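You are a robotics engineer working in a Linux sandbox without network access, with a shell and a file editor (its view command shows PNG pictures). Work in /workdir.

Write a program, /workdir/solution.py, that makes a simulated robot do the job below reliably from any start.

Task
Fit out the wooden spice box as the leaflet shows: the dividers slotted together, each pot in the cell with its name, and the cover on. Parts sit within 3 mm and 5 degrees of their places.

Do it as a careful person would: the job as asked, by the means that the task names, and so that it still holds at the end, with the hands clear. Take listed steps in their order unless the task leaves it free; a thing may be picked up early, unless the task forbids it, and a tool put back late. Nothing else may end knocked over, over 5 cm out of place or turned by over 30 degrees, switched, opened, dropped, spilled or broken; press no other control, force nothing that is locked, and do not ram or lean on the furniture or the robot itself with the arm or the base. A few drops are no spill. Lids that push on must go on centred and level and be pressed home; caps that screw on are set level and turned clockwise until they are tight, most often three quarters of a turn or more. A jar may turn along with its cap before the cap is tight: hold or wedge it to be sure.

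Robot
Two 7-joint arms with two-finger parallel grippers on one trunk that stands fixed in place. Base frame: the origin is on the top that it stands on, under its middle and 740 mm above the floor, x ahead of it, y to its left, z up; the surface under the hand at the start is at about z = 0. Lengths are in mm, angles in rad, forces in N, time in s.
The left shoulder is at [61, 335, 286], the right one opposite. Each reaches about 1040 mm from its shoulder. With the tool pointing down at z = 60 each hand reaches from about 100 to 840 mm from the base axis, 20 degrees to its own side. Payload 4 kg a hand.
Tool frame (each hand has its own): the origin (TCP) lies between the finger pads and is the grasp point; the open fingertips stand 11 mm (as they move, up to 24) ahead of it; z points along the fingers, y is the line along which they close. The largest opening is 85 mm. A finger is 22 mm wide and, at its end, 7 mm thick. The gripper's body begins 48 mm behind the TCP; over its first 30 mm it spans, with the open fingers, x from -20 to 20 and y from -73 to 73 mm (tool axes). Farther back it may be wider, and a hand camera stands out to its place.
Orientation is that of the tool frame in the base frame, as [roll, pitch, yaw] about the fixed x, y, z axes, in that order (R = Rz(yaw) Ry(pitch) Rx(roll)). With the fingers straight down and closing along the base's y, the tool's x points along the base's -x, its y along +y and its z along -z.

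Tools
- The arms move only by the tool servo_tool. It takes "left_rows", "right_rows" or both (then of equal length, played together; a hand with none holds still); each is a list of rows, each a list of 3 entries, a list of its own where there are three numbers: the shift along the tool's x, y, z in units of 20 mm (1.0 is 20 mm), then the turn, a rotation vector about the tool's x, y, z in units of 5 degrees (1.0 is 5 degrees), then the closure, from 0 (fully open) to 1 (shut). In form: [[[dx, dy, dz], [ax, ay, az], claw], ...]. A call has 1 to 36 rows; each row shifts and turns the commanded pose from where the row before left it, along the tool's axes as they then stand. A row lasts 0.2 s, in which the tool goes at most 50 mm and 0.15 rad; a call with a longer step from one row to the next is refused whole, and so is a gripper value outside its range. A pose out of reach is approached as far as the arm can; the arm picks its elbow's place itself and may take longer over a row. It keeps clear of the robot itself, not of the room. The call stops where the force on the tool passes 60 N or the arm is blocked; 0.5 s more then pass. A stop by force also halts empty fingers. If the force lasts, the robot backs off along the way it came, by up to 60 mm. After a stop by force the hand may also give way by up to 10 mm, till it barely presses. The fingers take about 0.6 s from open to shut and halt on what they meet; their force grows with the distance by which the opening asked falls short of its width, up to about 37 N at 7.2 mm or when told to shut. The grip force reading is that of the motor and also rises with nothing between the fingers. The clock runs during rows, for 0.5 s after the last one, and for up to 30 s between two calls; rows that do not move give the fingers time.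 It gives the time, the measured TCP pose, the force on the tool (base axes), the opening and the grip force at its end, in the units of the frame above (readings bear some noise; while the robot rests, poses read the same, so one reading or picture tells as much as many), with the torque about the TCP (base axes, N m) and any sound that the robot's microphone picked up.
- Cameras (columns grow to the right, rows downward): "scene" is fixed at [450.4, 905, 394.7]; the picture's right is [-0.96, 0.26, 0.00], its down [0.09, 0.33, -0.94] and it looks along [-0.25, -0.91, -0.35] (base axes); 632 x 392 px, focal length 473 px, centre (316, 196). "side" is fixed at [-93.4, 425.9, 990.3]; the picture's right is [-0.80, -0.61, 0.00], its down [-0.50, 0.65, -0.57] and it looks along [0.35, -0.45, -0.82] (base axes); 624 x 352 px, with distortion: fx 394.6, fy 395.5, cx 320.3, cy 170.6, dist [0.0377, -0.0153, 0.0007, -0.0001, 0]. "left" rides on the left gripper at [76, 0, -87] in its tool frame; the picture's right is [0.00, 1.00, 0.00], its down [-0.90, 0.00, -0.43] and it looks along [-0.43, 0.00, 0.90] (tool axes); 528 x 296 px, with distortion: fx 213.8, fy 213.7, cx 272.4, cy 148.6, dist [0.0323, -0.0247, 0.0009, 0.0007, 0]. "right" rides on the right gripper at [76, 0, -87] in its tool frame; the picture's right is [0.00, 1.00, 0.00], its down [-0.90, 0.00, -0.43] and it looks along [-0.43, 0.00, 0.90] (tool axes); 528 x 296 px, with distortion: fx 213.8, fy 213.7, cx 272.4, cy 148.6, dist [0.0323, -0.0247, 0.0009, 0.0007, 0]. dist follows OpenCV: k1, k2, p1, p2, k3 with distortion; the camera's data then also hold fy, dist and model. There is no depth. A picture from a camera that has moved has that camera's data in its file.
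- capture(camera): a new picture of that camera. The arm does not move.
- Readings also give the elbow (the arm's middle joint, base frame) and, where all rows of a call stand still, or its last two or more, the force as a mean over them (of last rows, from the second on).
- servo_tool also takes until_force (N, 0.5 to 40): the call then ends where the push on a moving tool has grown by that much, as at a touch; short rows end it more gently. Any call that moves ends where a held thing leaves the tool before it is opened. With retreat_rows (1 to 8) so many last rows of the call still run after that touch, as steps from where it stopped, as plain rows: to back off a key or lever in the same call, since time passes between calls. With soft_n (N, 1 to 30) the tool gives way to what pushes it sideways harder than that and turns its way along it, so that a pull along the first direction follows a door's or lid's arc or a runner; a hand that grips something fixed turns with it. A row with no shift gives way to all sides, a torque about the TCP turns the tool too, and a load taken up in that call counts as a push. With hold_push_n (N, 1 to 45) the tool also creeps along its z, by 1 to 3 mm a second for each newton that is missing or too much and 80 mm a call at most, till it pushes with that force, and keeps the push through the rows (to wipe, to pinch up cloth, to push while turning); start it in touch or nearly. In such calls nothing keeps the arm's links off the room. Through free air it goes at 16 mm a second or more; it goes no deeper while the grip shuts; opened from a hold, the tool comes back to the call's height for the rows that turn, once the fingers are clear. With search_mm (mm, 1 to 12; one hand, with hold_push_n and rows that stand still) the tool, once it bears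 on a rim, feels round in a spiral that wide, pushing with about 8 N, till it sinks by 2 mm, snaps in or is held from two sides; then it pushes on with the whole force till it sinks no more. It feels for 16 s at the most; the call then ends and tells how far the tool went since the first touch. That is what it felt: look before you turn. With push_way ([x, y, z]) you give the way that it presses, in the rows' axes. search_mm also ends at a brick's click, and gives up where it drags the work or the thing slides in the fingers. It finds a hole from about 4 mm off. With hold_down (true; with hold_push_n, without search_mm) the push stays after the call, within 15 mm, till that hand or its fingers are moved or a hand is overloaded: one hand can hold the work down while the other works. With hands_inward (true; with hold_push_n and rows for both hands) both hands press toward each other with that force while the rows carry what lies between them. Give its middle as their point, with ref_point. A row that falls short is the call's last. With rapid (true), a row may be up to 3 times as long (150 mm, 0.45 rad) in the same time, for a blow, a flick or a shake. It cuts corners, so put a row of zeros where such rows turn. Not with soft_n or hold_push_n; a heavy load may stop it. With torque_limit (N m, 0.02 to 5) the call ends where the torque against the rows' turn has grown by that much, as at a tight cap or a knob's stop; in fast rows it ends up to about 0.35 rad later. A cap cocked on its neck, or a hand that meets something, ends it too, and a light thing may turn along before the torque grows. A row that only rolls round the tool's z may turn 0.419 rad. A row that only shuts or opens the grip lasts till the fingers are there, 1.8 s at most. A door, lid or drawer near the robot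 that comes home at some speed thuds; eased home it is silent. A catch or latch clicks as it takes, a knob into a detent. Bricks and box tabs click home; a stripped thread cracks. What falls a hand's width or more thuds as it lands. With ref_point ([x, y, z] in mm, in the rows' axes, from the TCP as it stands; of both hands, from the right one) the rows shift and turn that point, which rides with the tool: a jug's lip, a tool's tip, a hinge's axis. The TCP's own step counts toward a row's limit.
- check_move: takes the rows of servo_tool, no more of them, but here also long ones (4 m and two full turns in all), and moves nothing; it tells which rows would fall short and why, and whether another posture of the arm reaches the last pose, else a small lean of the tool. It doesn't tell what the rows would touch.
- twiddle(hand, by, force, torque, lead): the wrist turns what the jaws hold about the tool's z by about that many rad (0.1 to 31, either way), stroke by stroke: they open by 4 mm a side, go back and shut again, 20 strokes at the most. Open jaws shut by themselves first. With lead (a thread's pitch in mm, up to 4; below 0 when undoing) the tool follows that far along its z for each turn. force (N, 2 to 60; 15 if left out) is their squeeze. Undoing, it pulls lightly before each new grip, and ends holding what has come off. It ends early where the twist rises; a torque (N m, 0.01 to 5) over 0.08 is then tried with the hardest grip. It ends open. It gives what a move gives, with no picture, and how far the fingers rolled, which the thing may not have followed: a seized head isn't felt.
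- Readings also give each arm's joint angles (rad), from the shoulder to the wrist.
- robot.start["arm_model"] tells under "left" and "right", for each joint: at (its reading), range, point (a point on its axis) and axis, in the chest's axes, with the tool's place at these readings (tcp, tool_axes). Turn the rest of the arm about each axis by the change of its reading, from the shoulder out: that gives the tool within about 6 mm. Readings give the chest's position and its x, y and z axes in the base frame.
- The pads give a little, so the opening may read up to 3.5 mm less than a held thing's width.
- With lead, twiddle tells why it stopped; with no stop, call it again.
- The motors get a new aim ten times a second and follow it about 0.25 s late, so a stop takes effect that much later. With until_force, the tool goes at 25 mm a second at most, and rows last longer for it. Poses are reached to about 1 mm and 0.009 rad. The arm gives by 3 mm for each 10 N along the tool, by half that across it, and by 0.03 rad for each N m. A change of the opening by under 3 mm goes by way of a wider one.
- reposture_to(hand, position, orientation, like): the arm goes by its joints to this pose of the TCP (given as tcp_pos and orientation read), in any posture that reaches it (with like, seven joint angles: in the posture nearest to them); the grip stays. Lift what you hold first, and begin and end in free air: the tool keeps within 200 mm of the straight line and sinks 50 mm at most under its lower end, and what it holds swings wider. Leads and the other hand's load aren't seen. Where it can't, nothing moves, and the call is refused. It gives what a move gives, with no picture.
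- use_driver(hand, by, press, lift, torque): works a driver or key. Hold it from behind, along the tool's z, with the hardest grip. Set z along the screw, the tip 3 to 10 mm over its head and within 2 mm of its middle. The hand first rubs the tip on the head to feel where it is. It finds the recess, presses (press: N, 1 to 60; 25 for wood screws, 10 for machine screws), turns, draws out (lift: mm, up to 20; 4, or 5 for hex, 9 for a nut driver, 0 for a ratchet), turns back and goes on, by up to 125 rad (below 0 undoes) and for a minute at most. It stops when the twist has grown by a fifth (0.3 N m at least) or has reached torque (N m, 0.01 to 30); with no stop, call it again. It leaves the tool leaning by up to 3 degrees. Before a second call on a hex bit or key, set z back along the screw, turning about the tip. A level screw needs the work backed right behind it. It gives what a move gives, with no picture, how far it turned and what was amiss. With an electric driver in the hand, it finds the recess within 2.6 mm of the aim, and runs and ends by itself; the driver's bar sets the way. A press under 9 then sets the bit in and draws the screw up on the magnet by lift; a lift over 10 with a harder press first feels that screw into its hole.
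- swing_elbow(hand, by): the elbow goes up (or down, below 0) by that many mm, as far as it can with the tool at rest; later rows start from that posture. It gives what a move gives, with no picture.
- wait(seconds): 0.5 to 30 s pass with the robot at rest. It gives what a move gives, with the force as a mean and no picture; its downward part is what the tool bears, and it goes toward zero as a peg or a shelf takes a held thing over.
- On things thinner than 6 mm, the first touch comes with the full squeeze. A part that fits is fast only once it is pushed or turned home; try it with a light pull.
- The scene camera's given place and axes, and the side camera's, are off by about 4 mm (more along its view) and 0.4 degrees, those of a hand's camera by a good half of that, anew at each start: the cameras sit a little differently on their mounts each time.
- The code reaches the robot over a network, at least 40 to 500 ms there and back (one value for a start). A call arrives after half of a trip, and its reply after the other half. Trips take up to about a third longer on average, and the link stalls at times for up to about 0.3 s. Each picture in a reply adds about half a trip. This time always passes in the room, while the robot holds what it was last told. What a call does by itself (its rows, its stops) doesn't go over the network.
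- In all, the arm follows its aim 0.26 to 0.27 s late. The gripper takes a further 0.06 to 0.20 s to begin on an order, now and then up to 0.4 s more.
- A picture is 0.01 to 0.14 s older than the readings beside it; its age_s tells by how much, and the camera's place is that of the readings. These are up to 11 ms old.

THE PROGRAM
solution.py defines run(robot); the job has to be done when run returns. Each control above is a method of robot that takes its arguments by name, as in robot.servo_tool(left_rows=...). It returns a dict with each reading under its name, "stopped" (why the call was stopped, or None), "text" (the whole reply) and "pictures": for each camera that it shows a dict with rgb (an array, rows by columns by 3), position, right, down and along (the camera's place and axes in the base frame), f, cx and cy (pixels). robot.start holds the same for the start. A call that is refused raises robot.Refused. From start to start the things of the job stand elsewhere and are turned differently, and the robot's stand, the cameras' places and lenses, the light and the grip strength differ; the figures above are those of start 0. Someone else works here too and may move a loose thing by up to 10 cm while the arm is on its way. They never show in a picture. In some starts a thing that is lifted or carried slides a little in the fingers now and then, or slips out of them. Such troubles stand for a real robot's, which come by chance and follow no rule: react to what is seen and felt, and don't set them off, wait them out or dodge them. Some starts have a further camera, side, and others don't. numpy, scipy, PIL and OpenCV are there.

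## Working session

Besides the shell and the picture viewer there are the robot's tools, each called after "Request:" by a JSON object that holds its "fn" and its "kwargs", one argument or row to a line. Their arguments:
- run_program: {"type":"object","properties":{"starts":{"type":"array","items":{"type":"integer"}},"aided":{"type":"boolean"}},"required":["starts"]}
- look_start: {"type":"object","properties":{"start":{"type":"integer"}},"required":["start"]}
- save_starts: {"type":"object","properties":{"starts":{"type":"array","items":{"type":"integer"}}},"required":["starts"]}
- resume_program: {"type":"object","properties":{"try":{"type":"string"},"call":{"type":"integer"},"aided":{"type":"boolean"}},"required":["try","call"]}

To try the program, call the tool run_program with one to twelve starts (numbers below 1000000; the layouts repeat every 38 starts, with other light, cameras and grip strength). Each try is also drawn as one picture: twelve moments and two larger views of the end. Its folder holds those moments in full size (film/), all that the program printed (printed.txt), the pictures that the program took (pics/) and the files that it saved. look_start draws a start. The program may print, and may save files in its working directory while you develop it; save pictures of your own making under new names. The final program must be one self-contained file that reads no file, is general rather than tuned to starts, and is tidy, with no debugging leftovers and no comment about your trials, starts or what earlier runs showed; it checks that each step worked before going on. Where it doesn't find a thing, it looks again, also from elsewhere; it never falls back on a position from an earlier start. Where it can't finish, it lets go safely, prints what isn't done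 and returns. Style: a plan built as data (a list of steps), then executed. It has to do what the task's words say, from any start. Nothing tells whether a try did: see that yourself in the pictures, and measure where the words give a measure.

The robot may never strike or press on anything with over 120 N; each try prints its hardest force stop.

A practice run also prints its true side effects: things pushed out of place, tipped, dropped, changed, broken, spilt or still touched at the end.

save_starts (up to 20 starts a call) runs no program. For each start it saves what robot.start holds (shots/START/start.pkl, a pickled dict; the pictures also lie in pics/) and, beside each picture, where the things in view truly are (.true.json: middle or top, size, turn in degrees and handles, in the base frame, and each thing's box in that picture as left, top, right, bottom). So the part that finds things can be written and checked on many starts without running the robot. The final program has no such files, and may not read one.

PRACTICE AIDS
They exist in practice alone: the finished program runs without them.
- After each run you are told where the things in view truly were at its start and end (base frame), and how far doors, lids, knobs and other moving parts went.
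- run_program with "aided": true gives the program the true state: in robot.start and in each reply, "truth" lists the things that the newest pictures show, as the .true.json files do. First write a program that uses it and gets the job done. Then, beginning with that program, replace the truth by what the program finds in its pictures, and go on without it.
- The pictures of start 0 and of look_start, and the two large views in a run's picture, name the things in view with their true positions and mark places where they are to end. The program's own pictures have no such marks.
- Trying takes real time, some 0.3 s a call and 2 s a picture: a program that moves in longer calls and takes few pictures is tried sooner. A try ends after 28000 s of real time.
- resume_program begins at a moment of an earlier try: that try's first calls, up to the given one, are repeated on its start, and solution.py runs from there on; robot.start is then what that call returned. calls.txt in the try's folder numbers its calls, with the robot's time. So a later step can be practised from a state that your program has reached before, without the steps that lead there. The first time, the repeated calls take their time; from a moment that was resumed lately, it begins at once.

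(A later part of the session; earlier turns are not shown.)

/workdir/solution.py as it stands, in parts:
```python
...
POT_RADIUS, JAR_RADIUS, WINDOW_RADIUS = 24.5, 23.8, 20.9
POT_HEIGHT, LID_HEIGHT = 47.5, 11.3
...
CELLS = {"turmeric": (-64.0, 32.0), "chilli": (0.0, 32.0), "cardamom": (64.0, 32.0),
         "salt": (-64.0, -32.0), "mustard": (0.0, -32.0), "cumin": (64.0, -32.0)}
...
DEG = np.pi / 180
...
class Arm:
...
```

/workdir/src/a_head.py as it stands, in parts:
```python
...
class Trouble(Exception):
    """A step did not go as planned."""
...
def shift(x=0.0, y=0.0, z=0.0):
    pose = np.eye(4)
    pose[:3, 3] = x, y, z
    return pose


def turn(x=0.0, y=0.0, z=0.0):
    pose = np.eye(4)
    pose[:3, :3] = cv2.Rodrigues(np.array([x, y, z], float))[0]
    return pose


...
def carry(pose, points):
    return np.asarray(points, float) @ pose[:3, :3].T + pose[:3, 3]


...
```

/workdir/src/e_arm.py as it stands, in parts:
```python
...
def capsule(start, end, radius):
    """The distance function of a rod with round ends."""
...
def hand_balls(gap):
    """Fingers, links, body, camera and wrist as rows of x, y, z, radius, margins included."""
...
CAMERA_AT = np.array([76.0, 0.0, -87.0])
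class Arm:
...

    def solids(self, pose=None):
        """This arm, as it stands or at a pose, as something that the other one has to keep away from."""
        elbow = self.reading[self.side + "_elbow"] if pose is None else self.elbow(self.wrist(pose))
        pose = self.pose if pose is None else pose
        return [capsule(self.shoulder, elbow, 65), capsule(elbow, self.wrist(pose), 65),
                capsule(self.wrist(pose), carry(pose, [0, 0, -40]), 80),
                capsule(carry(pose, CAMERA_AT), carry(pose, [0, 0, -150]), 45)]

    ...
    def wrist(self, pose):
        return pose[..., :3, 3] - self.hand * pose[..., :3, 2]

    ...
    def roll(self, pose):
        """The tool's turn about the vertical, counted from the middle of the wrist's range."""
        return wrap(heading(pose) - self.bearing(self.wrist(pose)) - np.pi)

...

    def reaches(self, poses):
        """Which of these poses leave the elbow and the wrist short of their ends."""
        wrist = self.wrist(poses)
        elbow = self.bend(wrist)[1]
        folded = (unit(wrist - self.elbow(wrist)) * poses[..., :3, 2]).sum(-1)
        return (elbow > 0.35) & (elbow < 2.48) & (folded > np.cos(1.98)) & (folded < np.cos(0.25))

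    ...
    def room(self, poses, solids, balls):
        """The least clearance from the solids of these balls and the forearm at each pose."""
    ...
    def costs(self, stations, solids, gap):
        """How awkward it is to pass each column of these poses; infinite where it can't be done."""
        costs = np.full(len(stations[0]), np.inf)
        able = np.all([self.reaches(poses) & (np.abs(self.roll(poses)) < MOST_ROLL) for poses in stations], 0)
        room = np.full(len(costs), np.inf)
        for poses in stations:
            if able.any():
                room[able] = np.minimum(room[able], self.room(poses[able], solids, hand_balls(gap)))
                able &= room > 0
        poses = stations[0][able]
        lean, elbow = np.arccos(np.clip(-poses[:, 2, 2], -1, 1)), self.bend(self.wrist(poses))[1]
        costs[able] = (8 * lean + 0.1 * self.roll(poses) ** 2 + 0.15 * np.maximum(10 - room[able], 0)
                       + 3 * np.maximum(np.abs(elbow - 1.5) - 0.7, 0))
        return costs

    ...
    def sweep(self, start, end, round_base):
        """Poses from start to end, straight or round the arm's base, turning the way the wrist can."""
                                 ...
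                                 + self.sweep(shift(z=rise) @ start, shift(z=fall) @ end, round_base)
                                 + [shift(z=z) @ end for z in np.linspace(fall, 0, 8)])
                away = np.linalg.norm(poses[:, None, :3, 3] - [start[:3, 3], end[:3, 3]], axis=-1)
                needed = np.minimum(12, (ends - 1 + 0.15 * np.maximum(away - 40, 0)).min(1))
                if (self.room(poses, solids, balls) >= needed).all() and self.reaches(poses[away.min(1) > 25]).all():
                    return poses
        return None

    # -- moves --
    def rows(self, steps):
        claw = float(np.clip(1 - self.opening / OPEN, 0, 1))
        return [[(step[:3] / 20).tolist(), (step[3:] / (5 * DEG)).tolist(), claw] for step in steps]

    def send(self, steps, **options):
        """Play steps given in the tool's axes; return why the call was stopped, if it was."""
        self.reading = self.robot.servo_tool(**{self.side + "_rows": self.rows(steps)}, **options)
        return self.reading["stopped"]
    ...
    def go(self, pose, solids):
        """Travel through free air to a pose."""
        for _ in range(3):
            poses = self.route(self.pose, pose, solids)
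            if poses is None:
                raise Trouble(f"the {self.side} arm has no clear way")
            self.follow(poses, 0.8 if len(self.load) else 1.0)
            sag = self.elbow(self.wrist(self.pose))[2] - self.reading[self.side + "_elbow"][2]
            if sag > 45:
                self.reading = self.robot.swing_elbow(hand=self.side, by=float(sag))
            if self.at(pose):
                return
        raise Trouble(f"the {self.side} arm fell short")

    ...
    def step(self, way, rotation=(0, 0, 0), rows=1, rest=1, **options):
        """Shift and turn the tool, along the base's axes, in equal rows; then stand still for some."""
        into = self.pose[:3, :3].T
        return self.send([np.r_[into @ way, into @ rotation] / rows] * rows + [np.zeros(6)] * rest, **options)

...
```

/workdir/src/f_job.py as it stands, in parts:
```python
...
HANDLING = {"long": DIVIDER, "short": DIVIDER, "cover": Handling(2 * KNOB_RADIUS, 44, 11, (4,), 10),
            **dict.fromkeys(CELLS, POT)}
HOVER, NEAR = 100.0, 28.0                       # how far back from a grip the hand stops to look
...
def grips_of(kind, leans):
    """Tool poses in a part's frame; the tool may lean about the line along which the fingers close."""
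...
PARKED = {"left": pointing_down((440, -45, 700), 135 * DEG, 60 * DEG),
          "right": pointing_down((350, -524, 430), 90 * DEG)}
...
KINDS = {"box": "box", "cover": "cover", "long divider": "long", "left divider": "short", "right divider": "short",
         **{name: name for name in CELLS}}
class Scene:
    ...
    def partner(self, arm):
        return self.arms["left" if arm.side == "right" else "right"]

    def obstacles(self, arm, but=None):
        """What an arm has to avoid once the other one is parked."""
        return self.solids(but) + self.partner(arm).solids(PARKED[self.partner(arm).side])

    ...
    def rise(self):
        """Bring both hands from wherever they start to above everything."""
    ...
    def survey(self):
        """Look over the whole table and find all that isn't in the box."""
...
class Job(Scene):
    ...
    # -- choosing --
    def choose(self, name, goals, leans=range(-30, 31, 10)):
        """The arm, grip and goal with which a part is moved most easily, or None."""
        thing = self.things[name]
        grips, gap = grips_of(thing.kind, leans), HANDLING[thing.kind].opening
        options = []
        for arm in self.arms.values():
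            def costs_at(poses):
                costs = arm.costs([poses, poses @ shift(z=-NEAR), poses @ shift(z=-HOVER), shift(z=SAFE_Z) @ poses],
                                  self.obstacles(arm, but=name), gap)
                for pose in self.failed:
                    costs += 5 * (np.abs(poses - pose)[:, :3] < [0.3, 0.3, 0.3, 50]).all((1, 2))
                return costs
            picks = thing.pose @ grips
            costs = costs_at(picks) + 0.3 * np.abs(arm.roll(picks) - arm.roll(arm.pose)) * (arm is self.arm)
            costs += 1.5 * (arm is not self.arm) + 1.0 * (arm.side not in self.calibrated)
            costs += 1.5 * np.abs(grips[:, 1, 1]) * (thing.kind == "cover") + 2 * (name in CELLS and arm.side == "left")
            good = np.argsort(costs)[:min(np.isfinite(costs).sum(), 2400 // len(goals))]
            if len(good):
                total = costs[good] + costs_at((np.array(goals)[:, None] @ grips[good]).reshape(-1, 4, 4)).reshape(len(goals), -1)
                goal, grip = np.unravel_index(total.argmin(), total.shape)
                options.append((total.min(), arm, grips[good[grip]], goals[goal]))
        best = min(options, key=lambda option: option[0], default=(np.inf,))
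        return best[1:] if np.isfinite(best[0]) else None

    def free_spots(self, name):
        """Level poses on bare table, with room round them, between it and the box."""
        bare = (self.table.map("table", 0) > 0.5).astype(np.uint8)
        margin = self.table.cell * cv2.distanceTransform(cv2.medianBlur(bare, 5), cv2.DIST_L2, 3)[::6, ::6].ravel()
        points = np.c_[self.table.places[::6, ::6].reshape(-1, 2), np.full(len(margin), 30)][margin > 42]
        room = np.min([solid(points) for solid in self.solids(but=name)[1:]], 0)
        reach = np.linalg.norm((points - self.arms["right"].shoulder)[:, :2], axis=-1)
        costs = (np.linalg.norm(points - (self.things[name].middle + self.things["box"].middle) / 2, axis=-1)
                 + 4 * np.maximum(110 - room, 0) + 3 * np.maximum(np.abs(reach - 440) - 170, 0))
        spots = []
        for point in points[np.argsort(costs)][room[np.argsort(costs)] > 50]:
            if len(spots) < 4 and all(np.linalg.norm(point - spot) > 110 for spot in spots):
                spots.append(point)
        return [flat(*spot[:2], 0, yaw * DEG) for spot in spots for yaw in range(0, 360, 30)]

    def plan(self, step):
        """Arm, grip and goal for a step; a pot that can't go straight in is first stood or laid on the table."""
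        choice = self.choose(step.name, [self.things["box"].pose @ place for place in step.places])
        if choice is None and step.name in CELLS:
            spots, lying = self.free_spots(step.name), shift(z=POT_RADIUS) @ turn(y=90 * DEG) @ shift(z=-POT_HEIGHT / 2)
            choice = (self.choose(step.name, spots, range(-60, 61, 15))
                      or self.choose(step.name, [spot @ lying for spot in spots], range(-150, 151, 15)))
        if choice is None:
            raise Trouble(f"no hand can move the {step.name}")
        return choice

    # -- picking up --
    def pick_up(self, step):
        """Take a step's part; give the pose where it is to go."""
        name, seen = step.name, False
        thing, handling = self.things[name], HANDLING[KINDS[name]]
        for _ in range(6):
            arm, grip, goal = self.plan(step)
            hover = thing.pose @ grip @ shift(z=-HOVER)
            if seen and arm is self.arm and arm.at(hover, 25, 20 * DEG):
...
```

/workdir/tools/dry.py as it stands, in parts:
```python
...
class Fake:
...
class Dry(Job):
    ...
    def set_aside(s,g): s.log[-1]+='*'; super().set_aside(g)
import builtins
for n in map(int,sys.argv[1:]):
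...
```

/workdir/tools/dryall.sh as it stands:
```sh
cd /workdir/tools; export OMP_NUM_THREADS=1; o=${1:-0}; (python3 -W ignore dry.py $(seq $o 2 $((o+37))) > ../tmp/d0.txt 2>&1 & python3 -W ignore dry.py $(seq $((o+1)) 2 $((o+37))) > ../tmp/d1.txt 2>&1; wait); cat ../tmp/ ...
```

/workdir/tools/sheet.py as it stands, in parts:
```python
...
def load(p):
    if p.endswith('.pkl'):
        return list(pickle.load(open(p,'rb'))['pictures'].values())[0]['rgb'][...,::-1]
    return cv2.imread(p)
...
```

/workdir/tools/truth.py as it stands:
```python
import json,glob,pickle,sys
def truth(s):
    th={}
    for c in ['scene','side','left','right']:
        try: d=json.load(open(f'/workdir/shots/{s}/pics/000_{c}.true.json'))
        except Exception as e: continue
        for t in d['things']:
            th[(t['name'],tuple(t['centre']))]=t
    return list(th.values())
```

```bash
cd /workdir && python3 - <<'E'
s=open('src/f_job.py').read()
a=s.index('    def choose('); b=s.index('    def free_spots')
s=s[:a]+'''    def costs(self, arm, name, poses):
        """How awkward it is to take or leave a part at each of these tool poses."""
        costs = arm.costs([poses, poses @ shift(z=-NEAR), poses @ shift(z=-HOVER), shift(z=SAFE_Z) @ poses],
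                          self.obstacles(arm, but=name), HANDLING[KINDS[name]].opening)
        for pose in self.failed:
            costs += 5 * (np.abs(poses - pose)[:, :3] < [0.3, 0.3, 0.3, 50]).all((1, 2))
        return costs

    def choose(self, name, goals, leans=range(-30, 31, 10)):
        """The arm, grip and goal with which a part is moved most easily, or None."""
        grips, options = grips_of(KINDS[name], leans), []
        picks = self.things[name].pose @ grips
        for arm in self.arms.values():
            costs = self.costs(arm, name, picks) + 1.0 * (arm.side not in self.calibrated)
            costs += 0.3 * np.abs(arm.roll(picks) - arm.roll(arm.pose)) if arm is self.arm else 1.5
            costs += 1.5 * np.abs(grips[:, 1, 1]) * (name == "cover") + 2 * (name in CELLS and arm.side == "left")
            good = np.argsort(costs)[:min(np.isfinite(costs).sum(), 50)]
            for goal in goals if len(good) else ():
                total = costs[good] + self.costs(arm, name, goal @ grips[good])
                options.append((total.min(), arm, grips[good[total.argmin()]], goal))
        best = min(options, key=lambda option: option[0], default=(np.inf,))
        return best[1:] if np.isfinite(best[0]) else None

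'''+s[b:]
a=s.index('    def plan('); b=s.index('    # -- picking up')
s=s[:a]+'''    def plan(self, step):
        """Arm, grip and goal for a step; a pot that can't go straight in is first stood or laid on the table."""
        name = step.name
        choice = self.choose(name, [self.things["box"].pose @ place for place in step.places])
        if choice is None and name in CELLS:
            spots = self.free_spots(name)
            choice = self.choose(name, spots, range(-60, 61, 15))
            if choice is None:
                lying = [spot @ shift(z=POT_RADIUS) @ turn(y=90 * DEG) @ shift(z=-POT_HEIGHT / 2) for spot in spots]
                lying.sort(key=lambda pose: self.costs(self.arms["right"], name, pose @ grips_of(name, (-45, 45))).min())
                choice = self.choose(name, lying[:len(lying) // 3], range(-150, 151, 15))
        if choice is None:
            raise Trouble(f"no hand can move the {name}")
        return choice

'''+s[b:]
open('src/f_job.py','w').write(s)
s=open('tools/dry.py').read()
s=s.replace("import builtins","""import os
if os.environ.get('WHY'):
  _r=Arm.route
  def route(a,s,e,S):
    p=_r(a,s,e,S)
    if p is None:
        print('NOROUTE',a.side,s[:3,3],s[:3,2],'roll %.1f'%a.roll(s),'->',e[:3,3],e[:3,2],'roll %.1f'%a.roll(e))
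        for rb in(0,1):
            P=np.array([s]+a.sweep(shift(z=max(0,150-s[2,3]))@s,shift(z=max(0,150-e[2,3]))@e,rb)[::2]+[e]); R=np.array([a.room(P,[x],a.balls) for x in S])
            print('   ',a.reaches(P)*1,R.min(0).astype(int),R.argmin(0))
    return p
  Arm.route=route""")
open('tools/dry.py','w').write(s)
E
cd tools; WHY=1 python3 -W ignore dry.py 4 6 13 19 27 70 41 51 65 | awk '!s[$0]++' | cut -c1-200
```

```text
NOROUTE right [ 582.   -608.    100.42] [-0. -0. -1.] roll -0.0 -> [ 502.13 -561.89  103.91] [ 0.61 -0.35 -0.71] roll -0.1
    [1 1 1 1 1 1 1 1 1 0 0 0 1 1 1] [43 84 84 83 83 84 84 86 88 90 88 87 86 86 48] [12 12 12 12 12 12 12 12 12 15 15 15 15 15 15]
    [1 1 1 1 1 1 1 1 1 0 0 0 1 1 1] [43 84 84 83 83 83 83 84 85 87 90 87 86 86 48] [12 12 12 12 12 12 12 12 12 12 12 15 15 15 15]
chilli: the right arm has no clear way
4 FAIL long:r left:r righ:r turm:r/20 chil:r* | 209s 89 calls 42 pics cpu 11
6 OK long:l left:l righ:l turm:l chil:r/10 card:r* card:r/30* card:r salt:r/9 must:r/16 cumi:r cove:r | 430s 185 calls 86 pics cpu 11
13 OK long:l/9 left:r/9 righ:l turm:l chil:r card:r/10 salt:r/15* salt:r/45* salt:r must:r cumi:r/30 cove:r | 446s 188 calls 86 pics cpu 10
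NOROUTE left [ 190.78 -415.4    82.34] [-0.12 -0.32 -0.94] roll -0.6 -> [221.76 -45.28 152.34] [-0.33  0.09 -0.94] roll -2.4
    [1 1 1 1 1 1 1 1 1 1 1 1 1 1 1] [18 26 17 17 13  9 16 34 47 39 39 40 43 49 49] [ 0 17 17 17 17 17 17 17 14 14 14 14 14 12 12]
    [1 1 1 1 1 1 1 1 1 1 1 1 1 1 1] [18 26 17 15 13  3  6 20 45 40 39 40 43 49 49] [ 0 17 17 17 17 17 17 17 17 14 14 14 14 12 12]
cardamom: the left arm has no clear way
19 OK long:l left:l/10 righ:l turm:l/16 chil:l card:l/19* card:l/19 salt:r must:r cumi:l/20 cove:l | 418s 177 calls 82 pics cpu 8
NOROUTE left [ 184.36 -339.9    83.71] [-0.09 -0.15 -0.98] roll 2.3 -> [ 200.53 -203.91  153.71] [ 0.13 -0.12 -0.98] roll -2.5
    [1 1 1 1 1 1 1 1 1 1 1 1 1 1 1] [ 18  14  10   8  13  24  17  -1 -19 -30 -21  -8  30  48  48] [ 0 17 17 17 17 17 17 17 17 17 17 17 17 13 13]
    [1 1 1 1 1 1 1 1 1 1 1 1 1 1 1] [ 18  14 -11 -15   8  20  22  22  24  31  35  39  44  48  48] [ 0 17 17 17 17 17 17 17 17 17 17 17 13 13 13]
cumin: the left arm has no clear way
NOROUTE left [ 185.68 -337.86   82.34] [-0.19 -0.29 -0.94] roll -0.9 -> [ 198.73 -202.29  152.34] [ 0.25 -0.23 -0.94] roll 0.7
    [1 1 1 1 1 1 1 1 1 1 1 1 1 1 1] [12  7  7  9 11 15 18 23 28 34 41 47 50 48 48] [17 17 17 17 17 17 17 17 17 17 17 17 13 13 13]
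    [1 1 1 1 1 1 1 1 1 1 1 1 1 1 1] [12  7  4  2  1  2  4  8 13 20 28 38 50 48 48] [17 17 17 17 17 17 17 17 17 17 17 17 17 13 13]
27 OK long:r/10 left:r/10 righ:l turm:r chil:r/14* chil:r/59 card:r/9 salt:r must:r/9 cumi:l/9* cumi:l/20* cumi:r/30 cove:r | 460s 200 calls 90 pics cpu 10
NOROUTE left [ 160.11 -288.35   83.71] [-0.15  0.09 -0.98] roll 0.8 -> [ 206.52 -197.09  153.71] [-0.01  0.17 -0.98] roll -0.2
    [1 1 1 1 1 1 1 1 1 1 1 1 1 1 1] [10  0  5  9 11 13 15 17 19 21 24 27 30 33 33] [17 17 17 17 17 17 17 17 17 17 17 17 17 17 17]
    [1 1 1 1 1 1 1 1 1 1 1 1 1 1 1] [10  0  4  8 10 12 14 17 19 22 24 27 30 33 33] [17 17 17 17 17 17 17 17 17 17 17 17 17 17 17]
70 OK long:r/9 left:r/9 righ:l turm:r chil:r card:r salt:r must:r/9 cumi:l/10* cumi:l/20 cove:l | 408s 177 calls 82 pics cpu 8
NOROUTE left [ 172.   -232.     84.17] [ 0. -0. -1.] roll -2.1 -> [ 298.88 -117.98  154.17] [ 0.  0. -1.] roll 0.3
    [1 1 1 1 1 1 1 1 1 1 1 1 1 1 1] [10  7 11 19 24 29 41 59 60 60 61 60 55 49 49] [17 17 17 17 17 17 17 17  7  7  7 11 11 11 11]
    [1 1 1 1 1 1 1 1 1 1 1 1 1 1 1] [10  7 11 19 24 30 43 60 60 60 61 59 54 49 49] [17 17 17 17 17 17 17  7  7  7  7 11 11 11 11]
chilli: the left arm has no clear way
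NOROUTE left [ 172.   -232.    117.17] [ 0. -0. -1.] roll -2.1 -> [ 172.   -232.    154.17] [ 0. -0. -1.] roll 1.6
    [1 1 1 1 1 1 1 1 1 1 1 1 1 1 1] [  7   7  -5 -11 -23 -23 -11  -6   5  16  16  16  16  15  15] [18 18 18 18 18 18 18 18 18 18 18 18 18 18 18]
NOROUTE left [ 172.   -232.    117.17] [ 0. -0. -1.] roll -2.1 -> [ 172.   -232.    154.17] [ 0. -0. -1.] roll 2.6
    [1 1 1 1 1 1 1 1 1 1 1 1 1 1 1] [  7   7  -7 -18 -24 -11  -1  16  16  16  16   9   7  14  14] [18 18 18 18 18 18 18 18 18 18 18 18 18 18 18]
NOROUTE left [ 172.   -232.    117.17] [ 0. -0. -1.] roll -2.1 -> [ 172.   -232.    154.17] [ 0. -0. -1.] roll 2.1
    [1 1 1 1 1 1 1 1 1 1 1 1 1 1 1] [  7   7  -6 -14 -25 -16  -8   3  16  16  16  16  11   6   6] [18 18 18 18 18 18 18 18 18 18 18 18 18 18 18]
NOROUTE left [ 172.   -232.    117.17] [ 0. -0. -1.] roll -2.1 -> [ 172.   -232.    154.17] [ 0. -0. -1.] roll -0.0
    [1 1 1 1 1 1 1 1 1 1 1 1 1 1 1] [  7   7   0  -6 -10 -14 -22 -25 -23 -17 -11  -8  -3   3   3] [18 18 18 18 18 18 18 18 18 18 18 18 18 18 18]
NOROUTE left [ 174.46 -231.56   83.71] [-0.17 -0.03 -0.98] roll -1.7 -> [ 296.49 -117.25  153.71] [ 0.17 -0.05 -0.98] roll 0.9
    [1 1 1 1 1 1 1 1 1 1 1 1 1 1 1] [14  3  8 17 31 49 61 60 60 61 61 60 55 49 49] [ 4 17 17 17 17 17  7  7  7  7  7 11 11 11 11]
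    [1 1 1 1 1 1 1 1 1 1 1 1 1 1 1] [14  3 -2  0 10 29 53 73 69 64 61 60 53 49 49] [ 4 17 17 17 17 17 17 12  7  7  7 11 11 11 11]
NOROUTE left [ 179.25 -230.7   116.28] [-0.17 -0.03 -0.98] roll -1.7 -> [ 178.73 -213.31  152.19] [-0.06 -0.16 -0.98] roll -0.6
    [1 1 1 1 1 1 1 1 1 1 1 1 1 1 1] [17  7  4  2  0  0 -1 -1  0  1  3  6 10 14 14] [ 4 18 18 18 18 18 18 18 18 18 18 18 18 18 18]
    [1 1 1 1 1 1 1 1 1 1 1 1 1 1 1] [17  7  2 -1 -5 -7 -8 -8 -7 -5 -1  2  7 14 14] [ 4 18 18 18 18 18 18 18 18 18 18 18 18 18 18]
41 OK long:r/10 left:r/10 righ:l turm:r chil:l* chil:l/9* chil:l/9 card:l salt:r/9 must:r cumi:r cove:r | 445s 191 calls 86 pics cpu 11
NOROUTE left [ 199.6  -504.79   65.2 ] [-0.12 -0.7  -0.71] roll -0.4 -> [ 477.17 -338.9   130.26] [ 0.61 -0.35 -0.71] roll -2.5
    [1 1 1 0 0 0 0 0 0 0 0 1 1 1 1] [ 17  45  75  49  14 -12 -32 -40 -34 -13  20  64  71  43  37] [ 0 17 19 19 19 19 19 19 19 19 19 19  6  6  6]
    [1 1 1 1 1 1 1 1 1 1 1 1 1 1 1] [17 45 30 13  5  4 11 37 72 83 43 21 33 43 37] [ 0 17 17 17 17 17 17 17 17  6  6  6  6  6  6]
salt: the left arm has no clear way
NOROUTE left [ 199.6  -504.79   63.7 ] [-0.12 -0.7  -0.71] roll -0.4 -> [ 477.17 -338.9   130.26] [ 0.61 -0.35 -0.71] roll -2.5
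    [1 1 1 0 0 0 0 0 0 0 0 1 1 1 1] [ 15  45  75  49  14 -12 -32 -40 -34 -13  20  64  71  43  37] [ 0 17 19 19 19 19 19 19 19 19 19 19  6  6  6]
    [1 1 1 1 1 1 1 1 1 1 1 1 1 1 1] [15 45 30 13  5  4 11 37 72 83 43 21 33 43 37] [ 0 17 17 17 17 17 17 17 17  6  6  6  6  6  6]
51 FAIL long:l/9 left:r/9 righ:l turm:l chil:r card:l salt:l/45** salt:l/45** salt:l/44** salt:l/44** salt:l/44** salt:l/44** salt:l/44** salt:l/44** | 472s 210 calls 86 pics cpu 13
NOROUTE left [ 185.13 -340.69   83.71] [-0.15 -0.09 -0.98] roll 1.9 -> [ 199.89 -205.72  153.71] [ 0.17  0.01 -0.98] roll -1.7
    [1 1 1 1 1 1 1 1 1 1 1 1 1 1 1] [ 18  11   7   9  15  25  20   7  -5 -16 -24 -16  -8  11  11] [ 0 17 17 17 17 17 17 17 17 17 17 17 17 17 17]
    [1 1 1 1 1 1 1 1 1 1 1 1 1 1 1] [18 11 -7 -8  6 11  9  7  3  1  7  9  7 11 11] [ 0 17 17 17 17 17 17 17 17 17 17 17 17 17 17]
NOROUTE left [ 185.5  -341.93   82.21] [-0.17 -0.   -0.98] roll 1.3 -> [ 200.16 -204.45  153.71] [ 0.15 -0.08 -0.98] roll -2.2
    [1 1 1 1 1 1 1 1 1 1 1 1 1 1 1] [ 16   7   8  14  21   9  -5 -19 -30 -31 -22 -11  16  48  48] [ 0 17 17 17 17 17 17 17 17 17 17 17 17 17 17]
    [1 1 1 1 1 1 1 1 1 1 1 1 1 1 1] [16  7  3 17 18 14 12  9 11 17 19 22 34 48 48] [ 0 17 17 17 17 17 17 17 17 17 17 17 17 17 17]
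NOROUTE left [ 185.13 -340.69   82.21] [-0.15 -0.09 -0.98] roll 1.9 -> [ 199.89 -205.72  153.71] [ 0.17  0.01 -0.98] roll -1.7
    [1 1 1 1 1 1 1 1 1 1 1 1 1 1 1] [ 16  11   7   9  15  25  20   7  -5 -16 -24 -16  -8  11  11] [ 0 17 17 17 17 17 17 17 17 17 17 17 17 17 17]
    [1 1 1 1 1 1 1 1 1 1 1 1 1 1 1] [16 11 -7 -8  6 11  9  7  3  1  7  9  7 11 11] [ 0 17 17 17 17 17 17 17 17 17 17 17 17 17 17]
65 OK long:r/9 left:r/10 righ:l turm:r chil:r/29* chil:r/59 card:r/10 salt:r must:r/10 cumi:l/9* cumi:l/10* cumi:l/9* cumi:r/29 cove:r | 493s 213 calls 94 pics cpu 12
```

```bash
cd /workdir && python3 - <<'E'
s=open('src/e_arm.py').read()
s=s.replace('def reaches(self, poses):','def reaches(self, poses, least_fold=0.25):').replace('(folded < np.cos(0.25))','(folded < np.cos(least_fold))')
s=s.replace('"""Which of these poses leave the elbow and the wrist short of their ends."""','"""Which of these poses leave the elbow and the wrist bent, and short of their ends."""')
s=s.replace('[self.reaches(poses) & (np.abs','[self.reaches(poses, 0.45) & (np.abs')
s=s.replace('''    def solids(self, pose=None):
        """This arm, as it stands or at a pose, as something that the other one has to keep away from."""''','''    def solids(self, pose=None, margin=0):
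        """This arm, as it stands or at a pose, as something that the other one has to keep away from."""''')
s=s.replace('''        return [capsule(self.shoulder, elbow, 65), capsule(elbow, self.wrist(pose), 65),
                capsule(self.wrist(pose), carry(pose, [0, 0, -40]), 80),
                capsule(carry(pose, CAMERA_AT), carry(pose, [0, 0, -150]), 45)]''','''        return [capsule(start, end, radius + margin) for start, end, radius in (
            (self.shoulder, elbow, 65), (elbow, self.wrist(pose), 65), (self.wrist(pose), carry(pose, [0, 0, -40]), 80),
            (carry(pose, CAMERA_AT), carry(pose, [0, 0, -150]), 45))]''')
s=s.replace('''    # -- moves --''','''    def detour(self, start, end, solids):
        """A clear path by way of a pose in free air, or None."""
        rng = np.random.default_rng(0)
        for spread in np.linspace(40, 200, 60):
            near = self.sweep(start, end, True)[rng.choice([0, 12, 24])]
            via = shift(*rng.normal(0, spread, 2), max(190 - near[2, 3], 0) + rng.uniform(0, 80)) @ near
            if self.costs([via[None]], solids, self.gap)[0] < np.inf:
                legs = self.route(start, via, solids), self.route(via, end, solids)
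                if legs[0] is not None and legs[1] is not None:
                    return np.concatenate(legs)
        return None

    # -- moves --''')
s=s.replace('''            if poses is None:
                raise Trouble(f"the {self.side} arm has no clear way")''','''            if poses is None:
                poses = self.detour(self.pose, pose, solids)
            if poses is None:
                raise Trouble(f"the {self.side} arm has no clear way")''')
open('src/e_arm.py','w').write(s)
s=open('src/f_job.py').read()
s=s.replace('solids(PARKED[self.partner(arm).side])','solids(PARKED[self.partner(arm).side], 25)')
open('src/f_job.py','w').write(s)
E
for o in 0 38 76; do bash tools/dryall.sh $o | grep -E 'FAIL|\*|:.* [a-z]+ |/[2-9][0-9]'; done
```

```text
 1 0 OK long:l/10 left:l/20 card:r/10 must:l/9 
 1 2 OK long:l/9 left:l/20 card:r/10 must:r/10 cumi:r/10 
 1 4 OK turm:r/20 chil:r* chil:r/59 card:r* card:r/29* card:r/10 salt:r/29 cove:r/10 
 1 6 OK long:l/10 left:l/20 card:r* card:r/45* card:r/9 salt:r/20 must:r/8 cumi:r/10 
 1 12 OK long:l/10 left:l/20 turm:l/9 chil:r/9 salt:r/13 must:r/60 
 1 14 OK long:l/9 left:l/20 chil:r/9 card:r/9 must:r/18 cumi:r/9 
 1 16 OK long:l/10 left:l/20 chil:r/5 must:r/9 cumi:r/10 
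 1 18 OK long:l/10 left:l/20 card:r/9 must:r/10 cumi:r/20 
 1 22 OK long:l/10 left:l/20 card:r/10 must:r/9 cumi:r/10 
 1 24 OK long:l/9 left:l/20 righ:l/9 chil:r/9 salt:r/9 must:r/10 cumi:l/10 
 1 28 OK long:l/10 left:l/20 chil:r/10 card:r/10 cumi:r/9 
 1 32 OK long:l/19 left:r/9 righ:l/19 turm:r/10 chil:r/9 card:r/10 salt:r/10 must:r/20 cumi:r/30 
 1 34 OK left:l/20 turm:l/15 card:r/9 salt:r/9 must:r/10 cumi:r/10 
 1 1 OK long:l/10 left:l/20 card:l/9 salt:r/17 must:r/19 cumi:r/9 
 1 7 OK long:l/10 left:l/20 card:r/10 
 1 9 OK long:l/9 left:l/19 righ:l/9 chil:r/10 card:r/10 must:r/10 cumi:r/20 
 1 11 OK long:l/10 left:l/20 chil:r/10 salt:r/9 
 8 long divider: no hand can move the long divider
 1 13 FAIL 
 1 17 OK long:l/10 left:l/20 turm:r/9 chil:r/26 card:r/20 salt:r/10 must:r/9 cumi:r/9 
 1 19 OK long:l/10 left:l/20 righ:l/10 turm:r/17 card:l/20 must:r/10 cumi:r/30* cumi:r/9 
 1 21 OK long:l/10 left:l/20 turm:r/10 chil:r/9 card:r/9 salt:r/9 
 1 23 OK long:l/9 left:l/20 chil:r/9 card:r/9 salt:l/25 must:r/9 cumi:r/10 
 1 27 OK long:l/20 left:l/19 righ:l/20 turm:r/9 chil:r/29* chil:r/59 card:r/9 salt:r/9 must:l/9 cumi:r/30 cove:r/9 
 1 29 OK long:r/9 left:r/9 card:r/10 must:r/20 
 1 31 OK left:l/10 turm:r/16 card:r/9 salt:r/20 must:r/9 cumi:r/10 
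 1 33 OK long:r/10 left:r/10 righ:r/10 card:r/17 salt:r/10 must:r/20 
 1 35 OK long:l/9 left:l/20 turm:r/10 chil:r/10 salt:r/10 
 1 37 OK turm:r/13 chil:r/20 card:r/9 
 1 38 OK long:l/10 left:l/20 card:r/9 must:r/20 
 1 40 OK long:l/9 left:l/20 card:r/10 must:r/10 cumi:r/10 
 1 42 OK turm:r/19 chil:r* chil:r/59 card:r/30* card:r/9 salt:r/29 cove:r/10 
 1 44 OK long:l/10 left:l/20 chil:r/12 card:r/45* card:r/9 salt:r/9 must:r/8 cumi:r/9 
 1 50 OK long:l/10 left:l/20 turm:l/9 chil:r/9 salt:r/16 must:r/44* must:r/20 
 1 52 OK long:l/9 left:l/20 chil:r/9 card:r/20 must:r/12 cumi:r/9 
 1 54 OK long:l/10 left:l/20 chil:r/5 must:r/9 cumi:r/9 
 1 56 OK long:l/10 left:l/20 card:r/10 must:r/10 cumi:r/15 
 1 58 OK long:l/10 left:l/9 righ:r/9 chil:r/10 card:r/10 salt:r/10 must:r/20 cumi:r/9 
 1 60 OK long:l/10 left:l/20 card:r/9 must:r/10 cumi:r/9 
 1 62 OK long:l/9 left:l/20 righ:l/9 chil:r/9 salt:r/10 must:r/15 cumi:l/10 
 1 66 OK long:l/10 left:l/20 chil:r/10 card:r/9 cumi:r/18 
 1 70 OK long:l/19 left:r/9 righ:l/19 turm:r/9 chil:r/10 card:r/9 salt:r/9 must:r/9 cumi:r/30 
 1 72 OK left:l/20 turm:r/31* turm:r/9 chil:r/9 card:r/10 salt:r/9 must:r/9 
 1 39 OK long:l/10 left:l/20 card:l/10 salt:r/12 must:r/10 cumi:r/9 
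 1 43 OK long:r/10 left:r/9 chil:r/20 card:r/10 must:r/9 cumi:r/9 
 1 45 OK long:l/10 left:l/20 card:r/10 
 1 49 OK long:l/10 left:l/20 chil:r/9 salt:r/10 
 8 long divider: no hand can move the long divider
 1 51 FAIL 
 1 55 OK long:l/10 left:l/20 turm:r/9 chil:r/26 card:r/9 salt:r/9 must:r/10 cumi:r/9 
 1 57 OK long:l/10 left:l/20 righ:l/10 turm:r/11 card:r/20 must:r/10 cumi:r/30 
 1 59 OK long:l/10 left:l/20 turm:r/10 chil:r/9 card:r/10 salt:r/9 
 1 61 OK long:l/9 left:l/20 chil:r/9 card:r/10 salt:r/11 must:r/9 cumi:r/10 
 1 65 OK long:l/20 left:l/19 righ:l/20 turm:r/10 chil:r/29* chil:r/59 card:r/20 salt:r/10 must:l/10 cumi:r/29 cove:r/9 
 1 73 OK long:l/9 left:l/20 turm:r/9 chil:r/9 salt:r/9 
 1 76 OK long:l/10 left:l/20 must:l/9 
 1 78 OK long:l/9 left:l/20 card:r/10 salt:r/9 must:r/9 cumi:r/9 
 1 80 OK turm:r/20 chil:r* chil:r/59 card:r* card:r/59 salt:r/29 cove:r/10 
 1 82 OK long:l/10 left:l/20 chil:r/20 card:r/30* card:r/10 salt:r/9 must:r/6 
 1 88 OK long:l/10 left:l/20 turm:l/9 chil:r/9 salt:r/12 must:r/59 
 1 90 OK long:l/9 left:l/20 chil:r/10 card:r/20 must:r/18 cumi:r/10 
 1 92 OK long:l/10 left:l/20 chil:r/17 must:r/10 cumi:r/9 
 1 94 OK long:l/10 left:l/20 card:r/9 must:r/19 cumi:r/15 
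 1 98 OK long:l/10 left:l/20 card:r/9 must:r/9 cumi:r/9 
 1 100 OK long:l/9 left:l/20 righ:l/9 chil:r/10 salt:r/20 must:r/15 cumi:l/9 
 1 104 OK long:l/10 left:l/20 chil:r/10 card:r/9 cumi:r/19 
 1 108 OK long:l/19 left:r/9 righ:l/19 turm:r/10 chil:r/10 card:r/10 salt:r/9 must:r/10 cumi:r/30 
 1 110 OK left:l/20 turm:r* card:r/10 salt:r/9 must:r/10 
 1 77 OK long:l/10 left:l/20 card:l/10 salt:r/3 must:r/20 cumi:r/9 
 1 81 OK long:r/10 left:r/9 chil:r/20 card:r/9 must:r/9 cumi:r/9 
 1 83 OK long:l/10 left:l/20 card:r/20 
 1 85 OK long:l/9 left:l/19 righ:l/9 chil:r/9 card:r/9 must:r/10 cumi:r/20 
 1 87 OK long:l/10 left:l/20 chil:r/9 salt:r/9 
 8 long divider: no hand can move the long divider
 1 89 FAIL 
 1 91 OK long:r/10 left:r/9 chil:r/19 card:r/9 salt:r/20 
 1 93 OK long:l/10 left:l/20 turm:r/10 chil:l/14 card:r/20 salt:r/10 must:r/10 cumi:r/9 
 1 95 OK long:l/10 left:l/20 righ:l/10 turm:r/10 card:l/19 must:r/9 cumi:r/30 
 1 97 OK long:l/10 left:l/20 turm:r/10 chil:r/10 card:r/10 salt:r/9 
 1 99 OK long:l/9 left:l/20 chil:r/10 card:r/9 salt:r/11 must:r/9 cumi:l/10 
 1 103 OK long:l/20 left:l/19 righ:l/20 turm:r/9 chil:r/30* chil:r/59 card:r/10 salt:r/10 must:l/9 cumi:l/20 cove:l/9 
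 1 105 OK long:r/9 left:r/9 card:r/9 must:r/20 
 1 111 OK long:l/9 left:l/20 turm:r/10 chil:r/9 salt:r/9 
```

```bash
cd /workdir && cat > tools/dry2.py <<'E'
import sys; n=int(sys.argv[1]); name=sys.argv[2]; sys.argv=sys.argv[:1]
from dry import *
R=Fake(pickle.load(open(f'/workdir/shots/{n}/start.pkl','rb'))); J=Dry(R); R.job=J; J.T=truth(n); J.rng=np.random.default_rng(0); J.log=[]
J.rise(); J.survey()
for a in J.arms.values():
  for tag,pose in (('pick',J.things[name].pose),('place',J.things['box'].pose@[s for s in PLAN if s.name==name][0].places[0])):
    for lean in(-20,-10,0,10,20):
      o=[]
      for P in pose@grips_of(KINDS[name],[lean])[:2]:
        st=np.array([P,P@shift(z=-NEAR),P@shift(z=-HOVER),shift(z=SAFE_Z)@P]); Rm=np.array([a.room(st,[x],hand_balls(22)).min() for x in J.obstacles(a,name)])
        o.append('%s r%.1f room%.0f@%d c%.1f'%(''.join(map(str,a.reaches(st,.45)*1)),a.roll(P),Rm.min(),Rm.argmin(),J.costs(a,name,P[None])[0]))
      print(a.side,tag,lean,' | '.join(o))
E
cd tools; python3 -W ignore dry2.py 0 'long divider' | head -10;  python3 -W ignore dry2.py 13 'long divider'
```

```text
left pick -20 1111 r1.0 room11@0 c2.9 | 1111 r-1.4 room11@0 c3.1
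left pick -10 1111 r1.2 room11@0 c1.5 | 0111 r-1.5 room11@0 cinf
left pick 0 0111 r1.3 room11@0 cinf | 0111 r-1.7 room11@0 cinf
left pick 10 0111 r1.5 room11@0 cinf | 1111 r-1.9 room11@0 c1.8
left pick 20 1111 r1.7 room11@0 c3.3 | 1111 r-2.0 room11@0 c3.2
left place -20 1111 r0.7 room7@0 c3.3 | 1111 r-2.0 room7@0 c3.6
left place -10 1111 r0.8 room7@0 c1.9 | 1111 r-2.1 room7@0 c2.3
left place 0 1111 r0.9 room7@0 c0.6 | 1111 r-2.2 room7@0 c1.0
left place 10 1111 r1.0 room7@0 c1.9 | 1111 r-2.3 room7@0 c2.4
left place 20 1111 r1.1 room7@0 c3.3 | 1111 r-2.4 room7@0 c3.8
left pick -20 1111 r0.8 room11@0 c3.4 | 0011 r-1.3 room11@0 cinf
left pick -10 0011 r1.0 room11@0 cinf | 0011 r-1.5 room11@0 cinf
left pick 0 0011 r1.2 room11@0 cinf | 0011 r-1.8 room11@0 cinf
left pick 10 0011 r1.5 room11@0 cinf | 0011 r-2.0 room11@0 cinf
left pick 20 0010 r1.7 room11@0 cinf | 1111 r-2.2 room11@0 c4.0
left place -20 0000 r2.7 room7@0 cinf | 1111 r-0.2 room-7@17 cinf
left place -10 0011 r2.8 room7@0 cinf | 1111 r-0.3 room7@0 c1.8
left place 0 1111 r2.8 room7@0 cinf | 1111 r-0.3 room7@0 c0.5
left place 10 1111 r2.9 room7@0 cinf | 0011 r-0.3 room7@0 cinf
left place 20 1111 r2.9 room7@0 cinf | 0000 r-0.4 room7@0 cinf
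right pick -20 0000 r0.3 room11@0 cinf | 1111 r-2.8 room11@0 cinf
right pick -10 0000 r0.3 room11@0 cinf | 1111 r-2.8 room11@0 cinf
right pick 0 0000 r0.3 room11@0 cinf | 0000 r-2.8 room11@0 cinf
right pick 10 1110 r0.3 room11@0 cinf | 0000 r-2.9 room11@0 cinf
right pick 20 1111 r0.3 room11@0 c2.8 | 0000 r-2.9 room11@0 cinf
right place -20 1111 r0.3 room7@0 c3.2 | 0000 r-2.3 room7@0 cinf
right place -10 1111 r0.4 room7@0 c1.8 | 0000 r-2.5 room7@0 cinf
right place 0 0011 r0.4 room7@0 cinf | 0011 r-2.6 room7@0 cinf
right place 10 0010 r0.5 room7@0 cinf | 1111 r-2.7 room7@0 cinf
right place 20 0000 r0.7 room7@0 cinf | 1111 r-2.8 room7@0 cinf
```

```bash
cd /workdir && ls && wc -l src/* tools/* && cat src/a_head.py
```

```text
build.sh
pics
runs
shots
solution.py
src
start0
tmp
tools
   124 src/a_head.py
   169 src/b_shapes.py
   240 src/c_sight.py
   228 src/d_search.py
    65 src/dev_collect.py
    62 src/dev_ins.py
   278 src/e_arm.py
   582 src/f_job.py
    19 tools/c1.py
    33 tools/c2.py
     6 tools/dl.py
    65 tools/dry.py
    12 tools/dry2.py
     1 tools/dryall.sh
    13 tools/f1.py
    12 tools/f2.py
    32 tools/f3.py
    18 tools/f4.py
    25 tools/f5.py
    21 tools/f6.py
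     7 tools/g1.py
     6 tools/g2.py
    15 tools/g3.py
     9 tools/g4.py
    12 tools/g5.py
    14 tools/g6.py
    18 tools/g7.py
    11 tools/g8.py
    14 tools/kin0.py
    76 tools/lib.py
    32 tools/m1.py
    32 tools/m2.py
    18 tools/m3.py
    36 tools/m4.py
    17 tools/m5.py
    13 tools/sheet.py
    12 tools/tab.py
   561 tools/tab.txt
    13 tools/tab2.py
     9 tools/truth.py
    20 tools/v0.py
    49 tools/xlib.py
  2999 total
"""Fit out the spice box: slot the dividers in, set the six pots in their cells, put the cover on.

Everything is found with the hand cameras. Poses are 4 x 4 matrices in the base frame, lengths
are in mm and angles in rad. The job is the list PLAN at the end of this file.
"""
import copy
import itertools
from collections import namedtuple

import cv2
import numpy as np
from scipy.ndimage import gaussian_filter1d, maximum_filter
from scipy.optimize import linear_sum_assignment
from scipy.spatial.transform import Rotation

# ---------------------------------------------------------------------------------------------
# The parts. The frames of the box, the cover and the pots lie in the middle of their undersides,
# that of a divider in the middle of its top edge; x runs along the long side or the lettering.
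# ---------------------------------------------------------------------------------------------
BOX_OUTER, BOX_LIP, BOX_INNER = (103.8, 71.8), (98.25, 66.25), (94.1, 62.1)     # half sizes
FLOOR_Z, SHOULDER_Z, GUIDE_Z, LIP_Z = 8.5, 30.7, 33.7, 37.7
DOT_RADIUS, DOT_OFFSET = 12.2, -0.95
DIVIDER_HEIGHT, DIVIDER_THICKNESS, NOTCH, CROSSING = 25.6, 4.0, 5.8, 32.0
DIVIDER_HALF = {"long": 93.2, "short": 61.2}
BOARD_Z = 12.0
RACK_TOP = BOARD_Z + DIVIDER_HEIGHT
POT_RADIUS, JAR_RADIUS, WINDOW_RADIUS = 24.5, 23.8, 20.9
POT_HEIGHT, LID_HEIGHT = 47.5, 11.3
COVER_TOP, COVER_WINDOW, COVER_INNER = (103.4, 71.4), (88.3, 56.4), (99.5, 67.2)
COVER_BAR, COVER_HEIGHT, COVER_REST = 8.85, 34.0, 7.0           # it may rest on the edge of a board
KNOB_RADIUS, KNOB_FOOT, KNOB_TOP = 10.8, 45.0, 57.2
LEAFLET_HALF, LEAFLET_SLOPE, LEAFLET_LEAN = 210.0, 306.0, np.radians(30)
CELLS = {"turmeric": (-64.0, 32.0), "chilli": (0.0, 32.0), "cardamom": (64.0, 32.0),
         "salt": (-64.0, -32.0), "mustard": (0.0, -32.0), "cumin": (64.0, -32.0)}


class Trouble(Exception):
    """A step did not go as planned."""


class Lost(Trouble):
    """A thing has to be looked for."""


class Dropped(Lost):
    """The fingers don't hold what they should."""


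# ---------------------------------------------------------------------------------------------
# Geometry
# ---------------------------------------------------------------------------------------------
DEG = np.pi / 180
DOWN = np.diag([-1.0, 1.0, -1.0, 1.0])


def shift(x=0.0, y=0.0, z=0.0):
    pose = np.eye(4)
    pose[:3, 3] = x, y, z
    return pose


def turn(x=0.0, y=0.0, z=0.0):
    pose = np.eye(4)
    pose[:3, :3] = cv2.Rodrigues(np.array([x, y, z], float))[0]
    return pose


def twist(six):
    """The pose of a shift and a rotation vector."""
    return shift(*six[:3]) @ turn(*six[3:])


def untwist(pose):
    return np.r_[pose[:3, 3], Rotation.from_matrix(pose[:3, :3]).as_rotvec()]


def inverse(pose):
    return np.linalg.inv(pose)


def carry(pose, points):
    return np.asarray(points, float) @ pose[:3, :3].T + pose[:3, 3]


def unit(vectors):
    return vectors / (np.linalg.norm(vectors, axis=-1, keepdims=True) + 1e-12)


def wrap(angle):
    return (angle + np.pi) % (2 * np.pi) - np.pi


def yaw_of(pose):
    return np.arctan2(pose[1, 0], pose[0, 0])


def tilt_of(pose):
    return np.arccos(np.clip(pose[2, 2], -1, 1))


def flat(x, y, z, yaw):
    return shift(x, y, z) @ turn(z=yaw)


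def pointing_down(point, yaw, lean=0.0):
    """A tool pose; a positive lean swings the fingers toward the camera's side."""
    return flat(*point, yaw) @ DOWN @ turn(y=lean)


def heading(tool):
    """The turn about the vertical of one or more tool poses, which may lean."""
    return np.arctan2(-tool[..., 1, 0] - tool[..., 0, 1], tool[..., 1, 1] - tool[..., 0, 0])


def yaw_and_swing(tool):
    """Split a tool's orientation into its turn about the vertical and its lean."""
    yaw = heading(tool)
    return yaw, untwist(DOWN @ turn(z=-yaw) @ tool)[3:]


def grid(*axes):
    return np.stack(np.meshgrid(*axes, indexing="ij"), -1).reshape(-1, len(axes))
```

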